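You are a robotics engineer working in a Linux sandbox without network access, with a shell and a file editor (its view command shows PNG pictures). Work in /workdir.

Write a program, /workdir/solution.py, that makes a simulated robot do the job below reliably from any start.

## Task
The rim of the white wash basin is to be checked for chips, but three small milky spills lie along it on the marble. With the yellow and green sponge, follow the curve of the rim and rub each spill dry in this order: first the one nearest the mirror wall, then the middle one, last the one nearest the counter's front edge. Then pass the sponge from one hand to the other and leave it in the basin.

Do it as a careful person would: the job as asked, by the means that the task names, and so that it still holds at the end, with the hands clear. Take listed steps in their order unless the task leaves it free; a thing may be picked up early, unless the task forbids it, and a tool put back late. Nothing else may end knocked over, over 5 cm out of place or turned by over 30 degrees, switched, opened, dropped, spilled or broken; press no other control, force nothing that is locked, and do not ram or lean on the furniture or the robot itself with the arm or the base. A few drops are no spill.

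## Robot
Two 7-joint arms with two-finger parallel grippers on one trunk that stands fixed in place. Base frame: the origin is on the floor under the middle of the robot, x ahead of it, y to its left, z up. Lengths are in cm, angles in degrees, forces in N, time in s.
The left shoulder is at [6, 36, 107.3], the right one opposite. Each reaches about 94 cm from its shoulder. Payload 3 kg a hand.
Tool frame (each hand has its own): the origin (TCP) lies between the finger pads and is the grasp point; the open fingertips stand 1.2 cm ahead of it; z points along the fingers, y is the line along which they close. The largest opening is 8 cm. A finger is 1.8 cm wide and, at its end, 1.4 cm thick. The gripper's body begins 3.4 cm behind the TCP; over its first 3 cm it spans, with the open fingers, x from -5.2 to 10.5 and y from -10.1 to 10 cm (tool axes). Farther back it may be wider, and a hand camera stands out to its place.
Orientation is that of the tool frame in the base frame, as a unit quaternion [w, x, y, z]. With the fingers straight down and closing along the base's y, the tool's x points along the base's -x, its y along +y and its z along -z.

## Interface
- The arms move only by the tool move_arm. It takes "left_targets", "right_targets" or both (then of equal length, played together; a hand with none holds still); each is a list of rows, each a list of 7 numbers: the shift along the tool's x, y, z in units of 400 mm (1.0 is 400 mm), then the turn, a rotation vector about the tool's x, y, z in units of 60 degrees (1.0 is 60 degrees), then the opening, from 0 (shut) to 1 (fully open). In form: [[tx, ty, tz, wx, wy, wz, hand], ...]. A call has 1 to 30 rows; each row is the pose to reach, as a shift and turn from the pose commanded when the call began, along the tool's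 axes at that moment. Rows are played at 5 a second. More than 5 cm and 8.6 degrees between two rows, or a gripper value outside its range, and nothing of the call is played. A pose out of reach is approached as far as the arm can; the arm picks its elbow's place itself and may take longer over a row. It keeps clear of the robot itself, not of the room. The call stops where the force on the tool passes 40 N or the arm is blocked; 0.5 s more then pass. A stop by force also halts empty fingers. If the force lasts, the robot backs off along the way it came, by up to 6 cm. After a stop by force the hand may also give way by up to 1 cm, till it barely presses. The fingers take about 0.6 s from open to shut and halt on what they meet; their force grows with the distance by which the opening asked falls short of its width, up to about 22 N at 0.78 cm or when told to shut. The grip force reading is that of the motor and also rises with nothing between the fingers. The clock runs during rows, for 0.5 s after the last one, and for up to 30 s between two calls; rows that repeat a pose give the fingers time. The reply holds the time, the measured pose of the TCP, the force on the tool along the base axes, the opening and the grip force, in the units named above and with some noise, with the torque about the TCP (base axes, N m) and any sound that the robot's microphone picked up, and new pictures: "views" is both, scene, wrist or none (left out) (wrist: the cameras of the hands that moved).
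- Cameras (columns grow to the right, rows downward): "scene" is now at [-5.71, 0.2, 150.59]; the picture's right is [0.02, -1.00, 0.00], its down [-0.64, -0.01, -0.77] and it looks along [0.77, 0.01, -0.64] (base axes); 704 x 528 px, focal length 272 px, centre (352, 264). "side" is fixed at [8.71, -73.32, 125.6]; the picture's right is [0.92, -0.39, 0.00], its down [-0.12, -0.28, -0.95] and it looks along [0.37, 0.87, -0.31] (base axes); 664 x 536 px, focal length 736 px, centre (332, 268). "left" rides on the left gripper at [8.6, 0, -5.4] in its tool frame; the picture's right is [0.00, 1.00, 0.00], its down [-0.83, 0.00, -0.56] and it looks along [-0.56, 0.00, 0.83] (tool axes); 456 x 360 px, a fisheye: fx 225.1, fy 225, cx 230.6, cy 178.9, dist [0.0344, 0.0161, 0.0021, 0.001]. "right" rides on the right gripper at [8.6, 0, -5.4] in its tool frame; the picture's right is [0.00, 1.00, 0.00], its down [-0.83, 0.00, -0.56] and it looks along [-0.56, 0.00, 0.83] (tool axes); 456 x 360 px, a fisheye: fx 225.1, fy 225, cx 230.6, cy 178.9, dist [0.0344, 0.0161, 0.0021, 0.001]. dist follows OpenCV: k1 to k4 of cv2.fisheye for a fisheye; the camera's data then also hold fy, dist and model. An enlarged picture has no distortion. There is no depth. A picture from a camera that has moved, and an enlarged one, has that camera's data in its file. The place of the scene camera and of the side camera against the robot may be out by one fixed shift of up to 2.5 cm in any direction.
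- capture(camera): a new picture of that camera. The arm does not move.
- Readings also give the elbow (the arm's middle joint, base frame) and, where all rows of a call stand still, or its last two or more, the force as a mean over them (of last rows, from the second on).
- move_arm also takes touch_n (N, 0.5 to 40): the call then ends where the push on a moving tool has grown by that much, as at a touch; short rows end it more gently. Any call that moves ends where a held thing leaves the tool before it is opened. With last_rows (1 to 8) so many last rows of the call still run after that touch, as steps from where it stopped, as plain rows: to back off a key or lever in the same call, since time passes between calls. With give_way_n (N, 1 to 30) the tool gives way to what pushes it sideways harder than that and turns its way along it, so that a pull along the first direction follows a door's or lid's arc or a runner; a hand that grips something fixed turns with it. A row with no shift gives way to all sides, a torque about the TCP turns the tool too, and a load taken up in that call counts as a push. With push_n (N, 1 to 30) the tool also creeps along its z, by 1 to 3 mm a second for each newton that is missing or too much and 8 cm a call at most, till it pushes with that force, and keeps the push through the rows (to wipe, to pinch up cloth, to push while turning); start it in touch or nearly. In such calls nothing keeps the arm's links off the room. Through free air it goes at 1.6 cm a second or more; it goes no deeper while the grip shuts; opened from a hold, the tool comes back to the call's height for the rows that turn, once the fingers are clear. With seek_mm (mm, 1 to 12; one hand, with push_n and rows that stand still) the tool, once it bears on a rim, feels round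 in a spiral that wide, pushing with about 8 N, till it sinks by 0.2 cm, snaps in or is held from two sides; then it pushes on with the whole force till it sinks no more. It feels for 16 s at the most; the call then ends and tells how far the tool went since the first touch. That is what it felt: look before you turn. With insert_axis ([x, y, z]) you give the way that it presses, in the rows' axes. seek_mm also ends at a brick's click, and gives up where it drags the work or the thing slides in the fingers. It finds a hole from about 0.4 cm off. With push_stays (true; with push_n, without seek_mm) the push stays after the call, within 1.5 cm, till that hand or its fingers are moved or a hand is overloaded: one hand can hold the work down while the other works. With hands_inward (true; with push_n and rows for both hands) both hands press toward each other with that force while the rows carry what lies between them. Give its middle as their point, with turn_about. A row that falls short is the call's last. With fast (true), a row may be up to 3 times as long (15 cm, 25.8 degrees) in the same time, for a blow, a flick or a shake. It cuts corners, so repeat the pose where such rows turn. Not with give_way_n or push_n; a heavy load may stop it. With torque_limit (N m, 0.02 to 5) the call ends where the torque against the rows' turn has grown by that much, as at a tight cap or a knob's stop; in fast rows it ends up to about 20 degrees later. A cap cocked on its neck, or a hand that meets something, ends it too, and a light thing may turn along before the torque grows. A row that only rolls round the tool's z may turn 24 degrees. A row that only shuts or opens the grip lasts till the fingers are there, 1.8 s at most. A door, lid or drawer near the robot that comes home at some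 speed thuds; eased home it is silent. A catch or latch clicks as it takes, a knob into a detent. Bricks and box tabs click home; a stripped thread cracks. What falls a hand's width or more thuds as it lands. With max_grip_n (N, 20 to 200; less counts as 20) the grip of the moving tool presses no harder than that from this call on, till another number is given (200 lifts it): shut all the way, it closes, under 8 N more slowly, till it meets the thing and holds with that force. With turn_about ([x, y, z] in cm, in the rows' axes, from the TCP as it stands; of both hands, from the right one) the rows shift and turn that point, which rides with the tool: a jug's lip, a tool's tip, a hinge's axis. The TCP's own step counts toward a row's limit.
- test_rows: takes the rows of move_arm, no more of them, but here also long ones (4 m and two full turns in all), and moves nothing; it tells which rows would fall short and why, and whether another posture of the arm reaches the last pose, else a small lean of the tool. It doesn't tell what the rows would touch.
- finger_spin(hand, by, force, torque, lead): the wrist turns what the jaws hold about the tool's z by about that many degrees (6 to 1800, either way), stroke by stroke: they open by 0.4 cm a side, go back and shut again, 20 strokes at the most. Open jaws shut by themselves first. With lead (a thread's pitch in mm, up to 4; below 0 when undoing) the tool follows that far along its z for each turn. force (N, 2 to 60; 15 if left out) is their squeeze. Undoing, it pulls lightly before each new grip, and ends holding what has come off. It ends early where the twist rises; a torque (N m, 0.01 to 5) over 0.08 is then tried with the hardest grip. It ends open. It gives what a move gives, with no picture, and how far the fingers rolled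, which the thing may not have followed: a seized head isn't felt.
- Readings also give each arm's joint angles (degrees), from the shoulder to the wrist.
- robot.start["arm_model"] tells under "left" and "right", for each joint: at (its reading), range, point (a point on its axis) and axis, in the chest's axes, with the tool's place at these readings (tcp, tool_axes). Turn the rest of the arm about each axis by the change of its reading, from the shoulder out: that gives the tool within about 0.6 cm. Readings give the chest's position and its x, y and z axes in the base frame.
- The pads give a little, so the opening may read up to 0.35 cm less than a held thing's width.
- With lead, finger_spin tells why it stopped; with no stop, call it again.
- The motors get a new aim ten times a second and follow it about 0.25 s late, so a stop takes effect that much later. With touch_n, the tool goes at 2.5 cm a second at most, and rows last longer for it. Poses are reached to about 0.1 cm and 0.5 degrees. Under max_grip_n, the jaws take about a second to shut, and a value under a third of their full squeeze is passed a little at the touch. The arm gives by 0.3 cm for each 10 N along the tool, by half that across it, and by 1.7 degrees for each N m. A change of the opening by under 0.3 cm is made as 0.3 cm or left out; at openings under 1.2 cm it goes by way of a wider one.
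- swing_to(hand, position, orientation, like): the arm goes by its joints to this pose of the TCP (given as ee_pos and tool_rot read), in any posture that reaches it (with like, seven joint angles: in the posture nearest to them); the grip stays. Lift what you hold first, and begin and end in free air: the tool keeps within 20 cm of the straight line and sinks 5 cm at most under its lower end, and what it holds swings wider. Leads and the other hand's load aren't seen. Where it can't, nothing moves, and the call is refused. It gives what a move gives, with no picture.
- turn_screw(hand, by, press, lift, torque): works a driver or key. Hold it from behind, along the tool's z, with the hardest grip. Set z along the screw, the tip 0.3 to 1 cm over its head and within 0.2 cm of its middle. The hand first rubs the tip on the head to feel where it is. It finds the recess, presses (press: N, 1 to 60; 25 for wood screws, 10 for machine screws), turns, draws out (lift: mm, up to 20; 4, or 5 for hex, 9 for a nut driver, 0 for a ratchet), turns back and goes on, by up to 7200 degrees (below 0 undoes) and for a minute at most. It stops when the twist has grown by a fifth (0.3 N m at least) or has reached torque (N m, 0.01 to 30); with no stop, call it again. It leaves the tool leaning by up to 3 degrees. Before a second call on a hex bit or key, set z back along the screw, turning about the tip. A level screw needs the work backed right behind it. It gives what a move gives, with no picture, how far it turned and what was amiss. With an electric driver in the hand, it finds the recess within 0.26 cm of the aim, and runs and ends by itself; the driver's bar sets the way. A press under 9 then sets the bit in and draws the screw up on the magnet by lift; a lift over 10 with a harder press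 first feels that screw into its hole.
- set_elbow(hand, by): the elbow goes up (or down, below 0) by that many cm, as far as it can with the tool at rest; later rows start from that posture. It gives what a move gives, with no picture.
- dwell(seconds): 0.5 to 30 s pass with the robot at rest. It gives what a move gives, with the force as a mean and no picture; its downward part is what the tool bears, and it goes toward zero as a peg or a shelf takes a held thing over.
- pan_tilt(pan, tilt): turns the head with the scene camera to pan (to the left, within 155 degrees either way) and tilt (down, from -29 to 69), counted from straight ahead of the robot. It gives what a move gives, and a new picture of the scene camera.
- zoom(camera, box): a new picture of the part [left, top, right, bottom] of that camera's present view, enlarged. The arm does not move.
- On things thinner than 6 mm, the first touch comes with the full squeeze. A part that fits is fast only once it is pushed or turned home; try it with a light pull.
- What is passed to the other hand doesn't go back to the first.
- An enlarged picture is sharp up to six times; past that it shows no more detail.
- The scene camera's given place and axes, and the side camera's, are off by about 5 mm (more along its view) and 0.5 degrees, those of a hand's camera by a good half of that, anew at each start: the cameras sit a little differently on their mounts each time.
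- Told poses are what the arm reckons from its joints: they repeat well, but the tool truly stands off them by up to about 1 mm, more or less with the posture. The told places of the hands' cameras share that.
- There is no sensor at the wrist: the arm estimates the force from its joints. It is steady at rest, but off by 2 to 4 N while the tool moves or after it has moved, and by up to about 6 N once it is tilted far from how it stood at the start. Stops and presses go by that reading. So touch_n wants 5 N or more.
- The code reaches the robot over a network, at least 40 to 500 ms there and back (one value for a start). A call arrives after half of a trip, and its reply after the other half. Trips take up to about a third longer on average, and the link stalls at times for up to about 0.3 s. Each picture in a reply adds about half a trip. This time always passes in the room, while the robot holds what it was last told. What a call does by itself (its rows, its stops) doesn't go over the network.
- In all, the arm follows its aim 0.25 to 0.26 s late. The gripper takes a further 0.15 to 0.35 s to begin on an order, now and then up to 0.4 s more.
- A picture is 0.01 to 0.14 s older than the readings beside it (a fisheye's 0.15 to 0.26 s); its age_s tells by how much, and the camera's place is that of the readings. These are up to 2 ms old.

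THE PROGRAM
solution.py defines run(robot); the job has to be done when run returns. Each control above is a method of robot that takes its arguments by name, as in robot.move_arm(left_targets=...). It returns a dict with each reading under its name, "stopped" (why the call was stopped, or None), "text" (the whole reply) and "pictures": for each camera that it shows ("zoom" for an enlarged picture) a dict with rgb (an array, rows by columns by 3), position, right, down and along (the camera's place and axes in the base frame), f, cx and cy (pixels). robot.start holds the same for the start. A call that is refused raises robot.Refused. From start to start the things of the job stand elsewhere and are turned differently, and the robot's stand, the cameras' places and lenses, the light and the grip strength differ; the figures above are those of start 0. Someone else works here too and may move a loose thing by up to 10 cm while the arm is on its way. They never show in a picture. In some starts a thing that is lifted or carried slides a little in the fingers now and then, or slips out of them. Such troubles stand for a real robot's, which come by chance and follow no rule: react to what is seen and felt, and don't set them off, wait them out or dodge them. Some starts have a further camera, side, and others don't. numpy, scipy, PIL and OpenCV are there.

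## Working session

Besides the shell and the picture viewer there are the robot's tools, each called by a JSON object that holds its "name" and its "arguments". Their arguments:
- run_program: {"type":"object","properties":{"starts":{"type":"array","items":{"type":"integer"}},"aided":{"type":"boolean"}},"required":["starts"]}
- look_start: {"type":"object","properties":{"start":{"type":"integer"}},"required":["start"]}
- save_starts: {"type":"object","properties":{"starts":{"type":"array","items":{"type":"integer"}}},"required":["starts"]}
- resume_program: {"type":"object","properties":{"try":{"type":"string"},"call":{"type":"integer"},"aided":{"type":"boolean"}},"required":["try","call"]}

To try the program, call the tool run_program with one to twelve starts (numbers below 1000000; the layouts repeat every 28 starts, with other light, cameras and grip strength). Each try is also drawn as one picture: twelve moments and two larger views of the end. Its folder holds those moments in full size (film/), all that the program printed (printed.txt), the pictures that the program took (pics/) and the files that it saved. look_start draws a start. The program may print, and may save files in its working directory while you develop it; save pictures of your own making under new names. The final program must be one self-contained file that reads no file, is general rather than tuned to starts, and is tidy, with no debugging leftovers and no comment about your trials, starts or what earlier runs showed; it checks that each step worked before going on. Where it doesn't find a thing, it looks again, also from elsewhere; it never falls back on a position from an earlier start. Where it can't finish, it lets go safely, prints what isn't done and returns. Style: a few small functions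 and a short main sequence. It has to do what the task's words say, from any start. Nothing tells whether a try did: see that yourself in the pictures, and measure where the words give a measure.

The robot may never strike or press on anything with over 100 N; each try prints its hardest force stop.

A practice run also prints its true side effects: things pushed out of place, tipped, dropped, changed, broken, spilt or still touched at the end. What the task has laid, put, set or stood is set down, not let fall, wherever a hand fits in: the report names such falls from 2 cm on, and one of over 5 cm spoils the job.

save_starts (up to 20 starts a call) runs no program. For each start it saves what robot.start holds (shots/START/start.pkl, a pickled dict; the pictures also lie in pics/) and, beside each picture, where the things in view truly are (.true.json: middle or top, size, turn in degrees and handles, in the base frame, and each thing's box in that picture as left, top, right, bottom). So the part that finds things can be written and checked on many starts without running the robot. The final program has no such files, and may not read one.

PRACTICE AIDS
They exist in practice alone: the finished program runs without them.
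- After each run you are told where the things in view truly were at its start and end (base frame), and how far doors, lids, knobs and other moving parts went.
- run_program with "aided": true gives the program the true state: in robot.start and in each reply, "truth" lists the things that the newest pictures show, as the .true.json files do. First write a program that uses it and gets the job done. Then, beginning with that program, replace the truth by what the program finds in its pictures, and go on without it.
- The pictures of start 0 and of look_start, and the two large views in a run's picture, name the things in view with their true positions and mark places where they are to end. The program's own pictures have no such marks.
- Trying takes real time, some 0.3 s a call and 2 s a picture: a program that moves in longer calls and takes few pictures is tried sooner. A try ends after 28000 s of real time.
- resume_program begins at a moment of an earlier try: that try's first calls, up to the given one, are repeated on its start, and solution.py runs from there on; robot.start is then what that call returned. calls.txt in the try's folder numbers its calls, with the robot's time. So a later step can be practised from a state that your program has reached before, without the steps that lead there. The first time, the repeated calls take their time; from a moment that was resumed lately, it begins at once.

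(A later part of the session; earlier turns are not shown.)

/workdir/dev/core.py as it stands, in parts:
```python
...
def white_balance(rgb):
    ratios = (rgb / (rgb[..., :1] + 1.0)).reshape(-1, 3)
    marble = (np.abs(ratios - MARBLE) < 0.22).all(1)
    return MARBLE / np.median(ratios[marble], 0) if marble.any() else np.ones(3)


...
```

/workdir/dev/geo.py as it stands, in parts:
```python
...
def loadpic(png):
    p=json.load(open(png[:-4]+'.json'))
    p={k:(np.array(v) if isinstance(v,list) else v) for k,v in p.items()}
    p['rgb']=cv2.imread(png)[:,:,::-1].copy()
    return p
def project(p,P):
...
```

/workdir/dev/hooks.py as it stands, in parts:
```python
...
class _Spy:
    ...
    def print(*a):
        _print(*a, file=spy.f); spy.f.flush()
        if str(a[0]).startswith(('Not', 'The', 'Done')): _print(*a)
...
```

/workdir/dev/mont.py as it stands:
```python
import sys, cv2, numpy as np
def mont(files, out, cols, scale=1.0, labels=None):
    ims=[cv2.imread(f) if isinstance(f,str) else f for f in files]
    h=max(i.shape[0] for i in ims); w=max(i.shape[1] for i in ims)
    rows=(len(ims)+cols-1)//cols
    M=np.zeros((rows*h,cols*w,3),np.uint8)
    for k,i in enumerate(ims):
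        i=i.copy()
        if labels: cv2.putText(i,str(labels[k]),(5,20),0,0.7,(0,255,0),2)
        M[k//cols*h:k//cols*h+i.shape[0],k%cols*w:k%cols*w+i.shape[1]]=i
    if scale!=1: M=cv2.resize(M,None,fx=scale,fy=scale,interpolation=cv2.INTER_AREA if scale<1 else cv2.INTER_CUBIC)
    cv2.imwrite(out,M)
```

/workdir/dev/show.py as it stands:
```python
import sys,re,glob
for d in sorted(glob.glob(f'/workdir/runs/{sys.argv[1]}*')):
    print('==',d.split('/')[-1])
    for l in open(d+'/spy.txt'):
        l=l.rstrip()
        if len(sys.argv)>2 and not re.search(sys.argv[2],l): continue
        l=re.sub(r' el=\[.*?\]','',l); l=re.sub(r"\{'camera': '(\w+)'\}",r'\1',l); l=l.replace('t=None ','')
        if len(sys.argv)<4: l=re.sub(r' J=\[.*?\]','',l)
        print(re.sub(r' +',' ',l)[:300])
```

View /workdir/dev/m1.png

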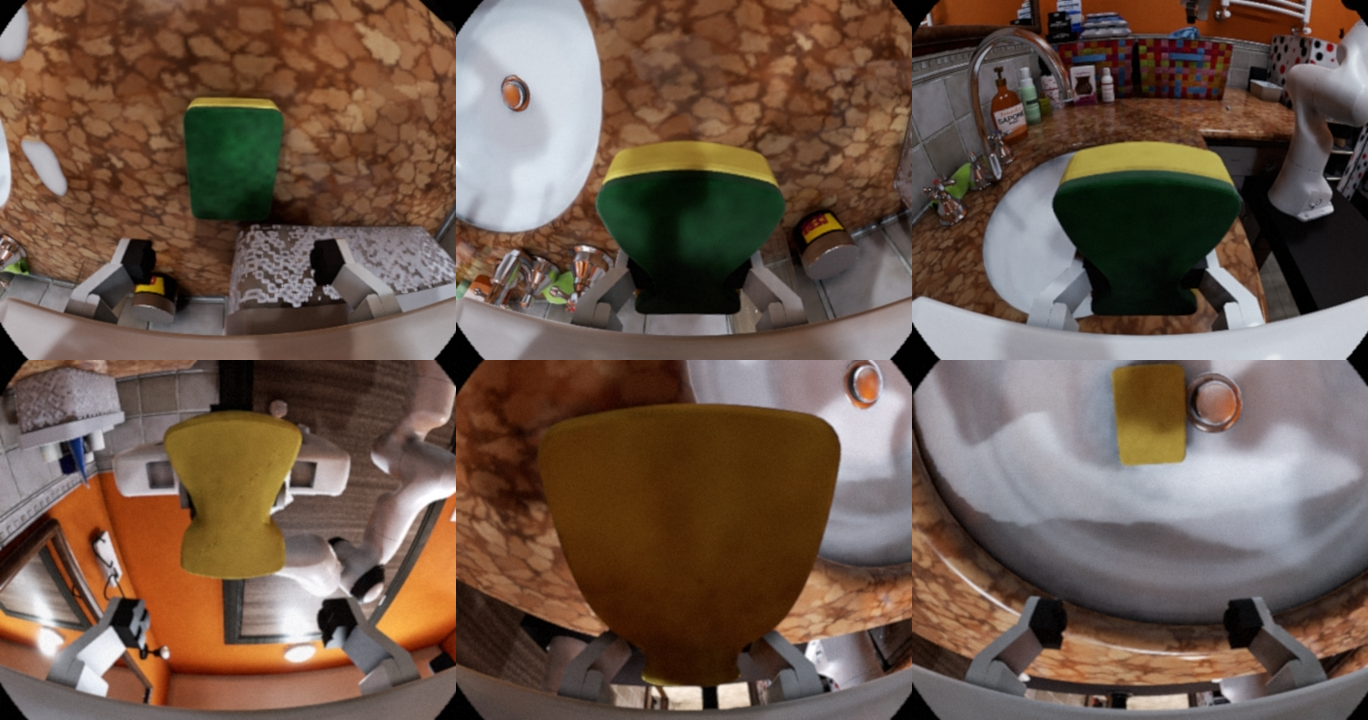

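```bash
cd /workdir && for r in 013 014 015; do python3 dev/show.py $r 'put_down/(grip|feel)' | grep -v '^==' | sed -E 's/.*put_down\/(grip|feel_down).*p=\[([^]]*)\].*F=\[([^]]*)\] o=(\S+).*/\1 \2 F \3 o \4/' | paste - - | cut -c1-130; done; cat dev/room.py dev/geo.py | head -60
```

```text
feel_down  -4.45 6.36 -14.02 F -0.4, 0.5, -0.5 o 3.38	grip  -4.4 5.65 -14.  F 0.2, -14.8, 2.3 o 7.14
feel_down  -4.36 6.38 -14.1  F -1.7, -0.2, 1.9 o 3.33	grip  -4.39 5.81 -14.16 F 0.0, -8.7, 3.2 o 7.21
feel_down  -4.51 6.29 -13.98 F 0.7, -0.9, 2.0 o 3.38	grip  -4.43 5.11 -13.99 F -0.9, -29.9, 5.1 o 6.97
feel_down  -4.54 6.33 -14.16 F -0.9, -0.3, 0.3 o 3.34	grip  -4.45 5.94 -14.14 F 0.1, -9.3, 0.4 o 7.24
feel_down  -4.41 6.4 -14.11 F -0.5, -0.2, -0.7 o 3.37	grip  -4.39 6.38 -14.1  F 0.3, -1.3, -1.2 o 7.36
feel_down  -4.37 6.34 -14.16 F 1.7, 2.5, -0.2 o 3.32	grip  -4.35 6.07 -14.18 F 1.1, -4.5, 0.8 o 7.36
feel_down  -4.38 6.36 -14.17 F -1.5, -1.0, 3.6 o 3.38	grip  -4.37 6.1 -14.27 F -1.2, -3.8, 2.0 o 7.33
feel_down  -4.43 6.39 -14.01 F -0.3, 0.1, 2.5 o 3.28	grip  -4.45 6.24 -14.14 F 1.2, -3.0, -0.6 o 7.37
feel_down  -4.55 6.27 -14.02 F 0.8, -0.1, 0.1 o 3.34	grip  -4.45 5.54 -14.05 F 1.0, -16.0, 2.0 o 7.15
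feel_down  -4.37 6.3 -14.54 F 0.0, -0.9, -0.7 o 3.41	grip  -4.46 6.25 -14.5  F 1.6, 0.1, -0.4 o 7.41
feel_down  -4.51 6.29 -13.78 F -0.8, -0.4, 3.2 o 3.38	grip  -4.4 5.69 -13.8  F 0.8, -11.2, 4.5 o 7.12
feel_down  -4.44 6.31 -14.07 F -1.1, 1.6, -0.2 o 3.4	grip  -4.45 5.93 -14.07 F 0.9, -4.2, 1.3 o 7.29
feel_down  -4.48 6.29 -14.05 F 0.4, 0.1, 0.2 o 3.35	grip  -4.43 5.78 -14.11 F -1.2, -10.7, 0.7 o 7.18
feel_down  -4.45 6.3 -14.18 F 0.6, 1.7, 1.3 o 3.33	grip  -4.4 6. -14.14 F 1.4, -3.9, 1.2 o 7.23
feel_down  -4.43 6.42 -14.04 F -0.7, -0.5, 0.8 o 3.44	grip  -4.36 5.73 -14.01 F -0.3, -14.4, -0.6 o 7.12
feel_down  -4.53 6.37 -13.94 F 0.3, 1.1, 4.0 o 3.47	grip  -4.52 5.65 -13.97 F 0.1, -9.4, 2.7 o 7.07
feel_down  -4.57 6.36 -14.12 F 0.7, -0.5, -0.6 o 3.31	grip  -4.47 5.45 -14.09 F -1.1, -21.1, 1.3 o 7.18
feel_down  -4.38 6.37 -14.2  F -0.2, -0.4, 2.8 o 3.3	grip  -4.5 6.28 -14.18 F -0.8, -1.7, 0.0 o 7.38
feel_down  -4.41 6.24 -14.02 F 1.5, -1.5, 3.0 o 3.46	grip  -4.33 5.68 -14.03 F 0.6, -13.9, 1.8 o 7.03
feel_down  -4.41 6.36 -13.92 F 0.4, 2.3, 1.7 o 3.5	grip  -4.32 5.47 -13.94 F 0.7, -16.5, 2.8 o 7.0
feel_down  -4.5 6.34 -13.98 F -1.5, -0.6, 3.3 o 3.45	grip  -4.36 5.85 -14.08 F 0.8, -8.5, 2.0 o 7.19
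feel_down  -4.53 6.38 -13.91 F -1.7, -0.1, 2.0 o 3.4	grip  -4.49 6.39 -13.94 F -1.5, -0.4, 1.5 o 7.4
feel_down  -4.42 6.4 -14.15 F -1.4, -0.9, -0.6 o 3.33	grip  -4.21 5.7 -14.18 F 1.6, -13.7, 1.0 o 7.24
feel_down  -4.36 6.36 -14.1  F -0.9, 1.0, 2.1 o 3.4	grip  -4.34 6.28 -14.13 F 1.7, -2.9, 0.5 o 7.36
feel_down  -4.61 6.34 -14.1  F -2.6, -1.5, 0.3 o 3.28	grip  -4.55 5.58 -14.08 F -0.6, -17.8, 0.4 o 7.12
feel_down  -4.52 6.28 -14.18 F 0.0, 0.3, 1.8 o 3.38	grip  -4.48 5.82 -14.19 F 0.0, -8.8, 2.9 o 7.25
feel_down  -4.38 6.42 -14.13 F 0.4, -0.4, 2.1 o 3.3	grip  -4.39 6.29 -14.16 F 0.5, -0.7, 1.2 o 7.46
feel_down  -4.47 6.27 -14.12 F 0.5, -2.3, -0.5 o 3.38	grip  -4.43 5.92 -14.12 F -1.6, -6.0, 1.2 o 7.28
import sys; sys.path.insert(0,'/workdir/dev')
from geo import *
np.set_printoptions(precision=1,suppress=True)
def room(T):
    b=T['wash basin']; a=np.radians(b['yaw']+180); R=np.array([[np.cos(a),-np.sin(a)],[np.sin(a),np.cos(a)]])
    return np.array(b['top'][:2]),R,a
if __name__=='__main__':
  for s in range(28):
    d,T=load(s); o,R,a=room(T)
    c=np.array(T['sponge']['corners'])[:,:2]; e=max([c[1]-c[0],c[2]-c[1]],key=np.linalg.norm)@R
    yaw=(np.degrees(np.arctan2(e[1],e[0]))+90)%180-90
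    f=lambda n:(np.array(T[n]['centre'][:2])-o)@R if n in T else None
    print(s,'robot',(-o)@R,'sponge',f('sponge'),round(yaw),'basket',f('lace pattern basket'),'cup',f('ribbed rinse cup'),'tin',f('hair wax tin'))
import pickle, json, glob, cv2, numpy as np
def load(s):
    d=pickle.load(open(f'/workdir/shots/{s}/start.pkl','rb'))
    T={}
    for f in glob.glob(f'/workdir/shots/{s}/pics/*.true.json'):
        for t in json.load(open(f))['things']: T[t['name']]=t
    return d,T
def loadpic(png):
    p=json.load(open(png[:-4]+'.json'))
    p={k:(np.array(v) if isinstance(v,list) else v) for k,v in p.items()}
    p['rgb']=cv2.imread(png)[:,:,::-1].copy()
    return p
def project(p,P):
    d=np.asarray(P,float)-p['position']
    x,y,z=d@p['right'],d@p['down'],d@p['along']
    if p.get('model')=='fisheye':
        r=np.hypot(x,y)+1e-9; t=np.arctan2(r,z); k=p['dist']; t2=t*t
        s=t*(1+t2*(k[0]+t2*(k[1]+t2*(k[2]+t2*k[3]))))/r
        return np.stack([p['cx']+p['f']*x*s,p['cy']+p['fy']*y*s],-1)
    z=np.maximum(z,1e-6)
    return np.stack([p['cx']+p['f']*x/z,p['cy']+p['f']*y/z],-1)
def ray(p,uv):
    uv=np.asarray(uv,float)
    x=(uv[...,0]-p['cx'])/p['f']; y=(uv[...,1]-p['cy'])/p.get('fy',p['f'])
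    if p.get('model')=='fisheye':
        rd=np.hypot(x,y)+1e-9; t=rd.copy(); k=p['dist']
        for _ in range(10):
            t2=t*t; t=rd/(1+t2*(k[0]+t2*(k[1]+t2*(k[2]+t2*k[3]))))
        x,y,z=x/rd*np.sin(t),y/rd*np.sin(t),np.cos(t)
    else: z=np.ones_like(x)
    d=x[...,None]*p['right']+y[...,None]*p['down']+z[...,None]*p['along']
    return d/np.linalg.norm(d,axis=-1,keepdims=True)
def tri(obs):
    A=np.zeros((3,3));b=np.zeros(3)
    for p,uv in obs:
        d=ray(p,uv); M=np.eye(3)-np.outer(d,d); A+=M;b+=M@p['position']
    X=np.linalg.solve(A,b)
    return X,[float(np.linalg.norm(project(p,X)-uv)) for p,uv in obs]
def ortho(p,z,x0,x1,y0,y1,res=0.1,grid=True):
    X,Y=np.meshgrid(np.arange(x1,x0,-res),np.arange(y1,y0,-res),indexing='ij')
    uv=project(p,np.stack([X,Y,np.full_like(X,z)],-1)).astype(np.float32)
    im=cv2.remap(p['rgb'][:,:,::-1].copy(),uv[...,0],uv[...,1],cv2.INTER_LINEAR)
    if grid:
        for x in range(int(np.ceil(x0/10))*10,int(x1)+1,10):
            r=int((x1-x)/res); cv2.line(im,(0,r),(im.shape[1],r),(255,255,0),1); cv2.putText(im,str(x),(2,r-2),0,.4,(0,255,255),1)
        for y in range(int(np.ceil(y0/10))*10,int(y1)+1,10):
            c=int((y1-y)/res); cv2.line(im,(c,0),(c,im.shape[0]),(255,255,0),1); cv2.putText(im,str(y),(c+2,12),0,.4,(0,255,255),1)
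```

```bash
cd /workdir && cat > dev/t2.py <<'E'
import sys,glob,re; sys.path.insert(0,'/workdir/dev')
import numpy as np, cv2, geo
from core import white_balance
from scipy import ndimage
np.set_printoptions(precision=2,suppress=True,linewidth=200)
def masks(rgb,gain):
    r,g,b=np.moveaxis(cv2.GaussianBlur(rgb*gain,(0,0),0.7)+1,-1,0)
    green=(g>1.3*r)&(g>1.15*b)&(g>8)
    sponge=(g>0.55*r)&(b<0.42*g)&(g>15)|green
    return r,g,b,green,sponge
ims=[]
for d in sorted(glob.glob('runs/01[345]*')):
    gain=white_balance(geo.loadpic(d+'/pics/000_left.png')['rgb'])
    out=[]
    for f in sorted(glob.glob(d+'/pics/*_left.png')):
        p=geo.loadpic(f); r,g,b,green,sp=masks(p['rgb'],gain)
        if green[200:260,190:270].mean()<0.8 or green.sum()<12000: continue
        ax=np.column_stack([-0.83*p['down']-0.56*p['along'],p['right'],-0.56*p['down']+0.83*p['along']])
        tcp=p['position']-ax@[8.6,0,-5.4]
        xs=np.arange(0,10,0.1)
        def run(m,z):
            uv=geo.project(p,tcp+np.array([[x,0,z] for x in xs])@ax.T).round().astype(int)
            v=m[uv[:,1].clip(0,359),uv[:,0]]
            return v.sum()*.1
        out.append(f'{run(green,0):.1f}/{run(sp,2.6):.1f}')
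        last=(p['rgb'],sp)
    print(d[5:],' '.join(out), 'marble-yellow %.3f'%(masks(geo.loadpic(sorted(glob.glob(d+'/pics/*_left.png'))[4])['rgb'],gain)[4][:150].mean()))
E
python3 dev/t2.py
```

```text
013_start10 5.2/4.8 5.2/5.0 5.2/5.0 5.3/4.5 marble-yellow 0.000
013_start11 5.1/4.9 4.8/4.8 4.7/4.8 5.1/4.2 marble-yellow 0.019
013_start12 4.6/4.8 4.4/4.6 5.1/4.9 5.2/4.4 marble-yellow 0.034
013_start13 5.1/4.9 5.0/4.9 4.9/4.9 5.1/4.2 marble-yellow 0.034
013_start14 5.3/4.9 5.3/5.2 5.3/5.2 5.4/4.5 marble-yellow 0.041
013_start15 5.2/4.9 5.1/5.0 5.1/4.8 5.2/4.2 marble-yellow 0.001
013_start4 5.8/5.3 5.7/5.1 5.7/5.5 5.8/4.9 marble-yellow 0.000
013_start5 4.9/4.9 5.2/5.0 5.2/5.1 4.0/3.5 marble-yellow 0.038
013_start6 5.3/4.7 4.2/4.9 4.4/4.8 5.3/4.2 marble-yellow 0.000
013_start9 4.6/5.0 4.7/5.0 4.7/5.0 5.5/4.7 marble-yellow 0.036
014_start1013 5.0/4.7 5.3/4.8 4.1/5.0 4.2/5.0 5.3/3.7 marble-yellow 0.038
014_start1024 5.0/5.1 5.3/5.0 5.3/5.0 5.4/4.7 marble-yellow 0.034
014_start1025 5.1/4.7 5.1/4.8 5.2/4.9 5.2/4.4 marble-yellow 0.033
014_start1026 5.1/4.8 5.0/5.0 5.1/4.8 5.1/4.2 marble-yellow 0.037
014_start1027 5.1/4.7 5.0/4.5 5.1/4.8 5.2/4.3 marble-yellow 0.036
014_start1028 4.8/4.5 5.1/4.8 5.1/4.8 5.2/4.4 marble-yellow 0.032
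014_start1030 4.8/4.9 5.0/4.8 5.1/4.8 5.2/4.5 marble-yellow 0.041
014_start1034 5.1/4.8 5.0/4.9 5.1/4.8 5.2/4.3 marble-yellow 0.002
014_start1035 5.5/5.0 5.4/5.1 5.4/5.1 5.5/4.7 marble-yellow 0.002
015_start2016 4.5/5.0 4.8/5.0 5.2/5.0 5.2/4.4 marble-yellow 0.035
015_start2017 4.9/4.8 4.9/4.9 5.0/4.9 5.0/4.1 marble-yellow 0.039
015_start2018 4.6/5.1 4.8/4.9 4.9/5.0 5.3/4.4 marble-yellow 0.041
015_start2019 5.0/4.7 5.0/5.0 5.0/4.9 5.0/4.1 marble-yellow 0.037
015_start2023 4.9/5.1 4.8/4.9 4.1/4.8 5.3/4.6 marble-yellow 0.000
015_start2024 5.5/5.1 5.4/5.2 5.4/5.2 5.5/4.8 marble-yellow 0.008
015_start2037 5.1/4.9 4.8/4.7 5.2/5.0 5.3/4.6 marble-yellow 0.026
015_start2039 5.1/4.7 5.1/4.9 5.1/4.9 5.1/4.3 marble-yellow 0.035
015_start2040 5.4/5.0 5.3/4.9 5.3/5.2 5.5/4.7 marble-yellow 0.042
015_start2041 4.9/4.8 5.1/5.0 5.1/4.9 5.2/4.4 marble-yellow 0.026
```

```bash
cd /workdir && sed -i 's/    sponge=(g>0.55\*r)&(b<0.42\*g)&(g>15)|green/    sponge=(g>0.5*r)\&(b\/g<np.minimum(0.75*g\/r-0.1,0.87))\&(g>8)/; s/return v.sum()\*.1/return np.argmin(ndimage.binary_closing(np.r_[[True]*9,v,[False]*9],iterations=4)[9:])*.1/' dev/t2.py && cat >> dev/t2.py <<'E'
import mont
tiles=[]
for d,n in (('015_start2023',-3),('015_start2019',4),('015_start2040',3),('014_start1013',-2)):
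    d='runs/'+d
    for cam,k in (('left',n),('right',-3),('right',-2)):
        gain=white_balance(geo.loadpic(d+f'/pics/000_{cam}.png')['rgb'])
        p=geo.loadpic(sorted(glob.glob(d+f'/pics/*_{cam}.png'))[k]); m=masks(p['rgb'],gain)[4]
        im=p['rgb'][:,:,::-1].copy(); e=m&~ndimage.binary_erosion(m); im[e]=(255,0,255); tiles.append(im)
mont.mont(tiles,'dev/m1.png',4,0.8)
E
python3 dev/t2.py | awk '{print $1,$2,$3,$4,$5,$6}' | paste - - 
```

```text
013_start10 5.2/5.0 5.2/5.0 5.2/5.0 5.3/5.0 marble-yellow	013_start11 5.1/4.8 5.1/4.8 5.1/4.8 5.1/4.8 marble-yellow
013_start12 5.1/5.0 5.1/4.9 5.1/4.9 5.2/4.9 marble-yellow	013_start13 5.1/4.9 5.0/4.9 4.9/4.9 5.1/4.9 marble-yellow
013_start14 5.3/5.2 5.3/5.1 5.3/5.1 5.4/5.2 marble-yellow	013_start15 5.2/5.1 5.2/5.0 5.1/5.0 5.2/5.0 marble-yellow
013_start4 5.8/5.6 5.7/5.6 5.7/5.5 5.8/5.5 marble-yellow	013_start5 5.2/5.1 5.2/5.0 5.2/5.0 0.0/5.0 marble-yellow
013_start6 5.3/5.1 0.0/5.0 5.3/5.1 5.3/5.0 marble-yellow	013_start9 5.4/5.2 5.4/5.1 5.4/5.1 5.5/5.1 marble-yellow
014_start1013 5.3/5.1 5.3/5.0 5.2/5.0 0.0/5.0 5.3/5.0	014_start1024 5.3/5.1 5.3/5.0 5.3/5.0 5.4/5.0 marble-yellow
014_start1025 5.2/4.9 5.1/4.9 5.2/4.9 5.2/4.9 marble-yellow	014_start1026 5.1/5.0 5.0/4.9 5.1/4.9 5.1/5.0 marble-yellow
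014_start1027 5.1/4.8 5.1/4.8 5.1/4.8 5.2/4.8 marble-yellow	014_start1028 5.1/4.9 5.1/4.8 5.1/4.8 5.2/4.9 marble-yellow
014_start1030 5.2/4.9 5.2/4.9 5.1/4.9 5.2/5.0 marble-yellow	014_start1034 5.1/5.0 5.1/4.9 5.1/4.9 5.2/5.0 marble-yellow
014_start1035 5.5/5.1 5.4/5.1 5.4/5.1 5.5/5.1 marble-yellow	015_start2016 5.2/5.0 5.1/5.0 5.2/4.9 5.2/5.0 marble-yellow
015_start2017 5.0/4.9 4.9/4.8 5.0/4.8 5.0/4.9 marble-yellow	015_start2018 5.3/5.0 5.2/5.0 5.1/5.0 5.3/5.0 marble-yellow
015_start2019 5.0/5.0 5.0/4.9 5.0/5.0 5.0/4.9 marble-yellow	015_start2023 5.2/5.0 5.2/5.0 0.0/5.0 5.3/5.0 marble-yellow
015_start2024 5.5/5.3 5.4/5.2 5.4/5.2 5.5/5.2 marble-yellow	015_start2037 5.3/5.0 5.3/5.0 5.2/5.0 5.3/5.0 marble-yellow
015_start2039 5.1/4.9 5.1/4.8 5.1/4.8 5.1/4.9 marble-yellow	015_start2040 5.4/5.3 5.3/5.2 5.3/5.2 5.5/5.3 marble-yellow
015_start2041 5.1/5.0 5.1/4.9 5.1/4.9 5.2/5.0 marble-yellow	
```

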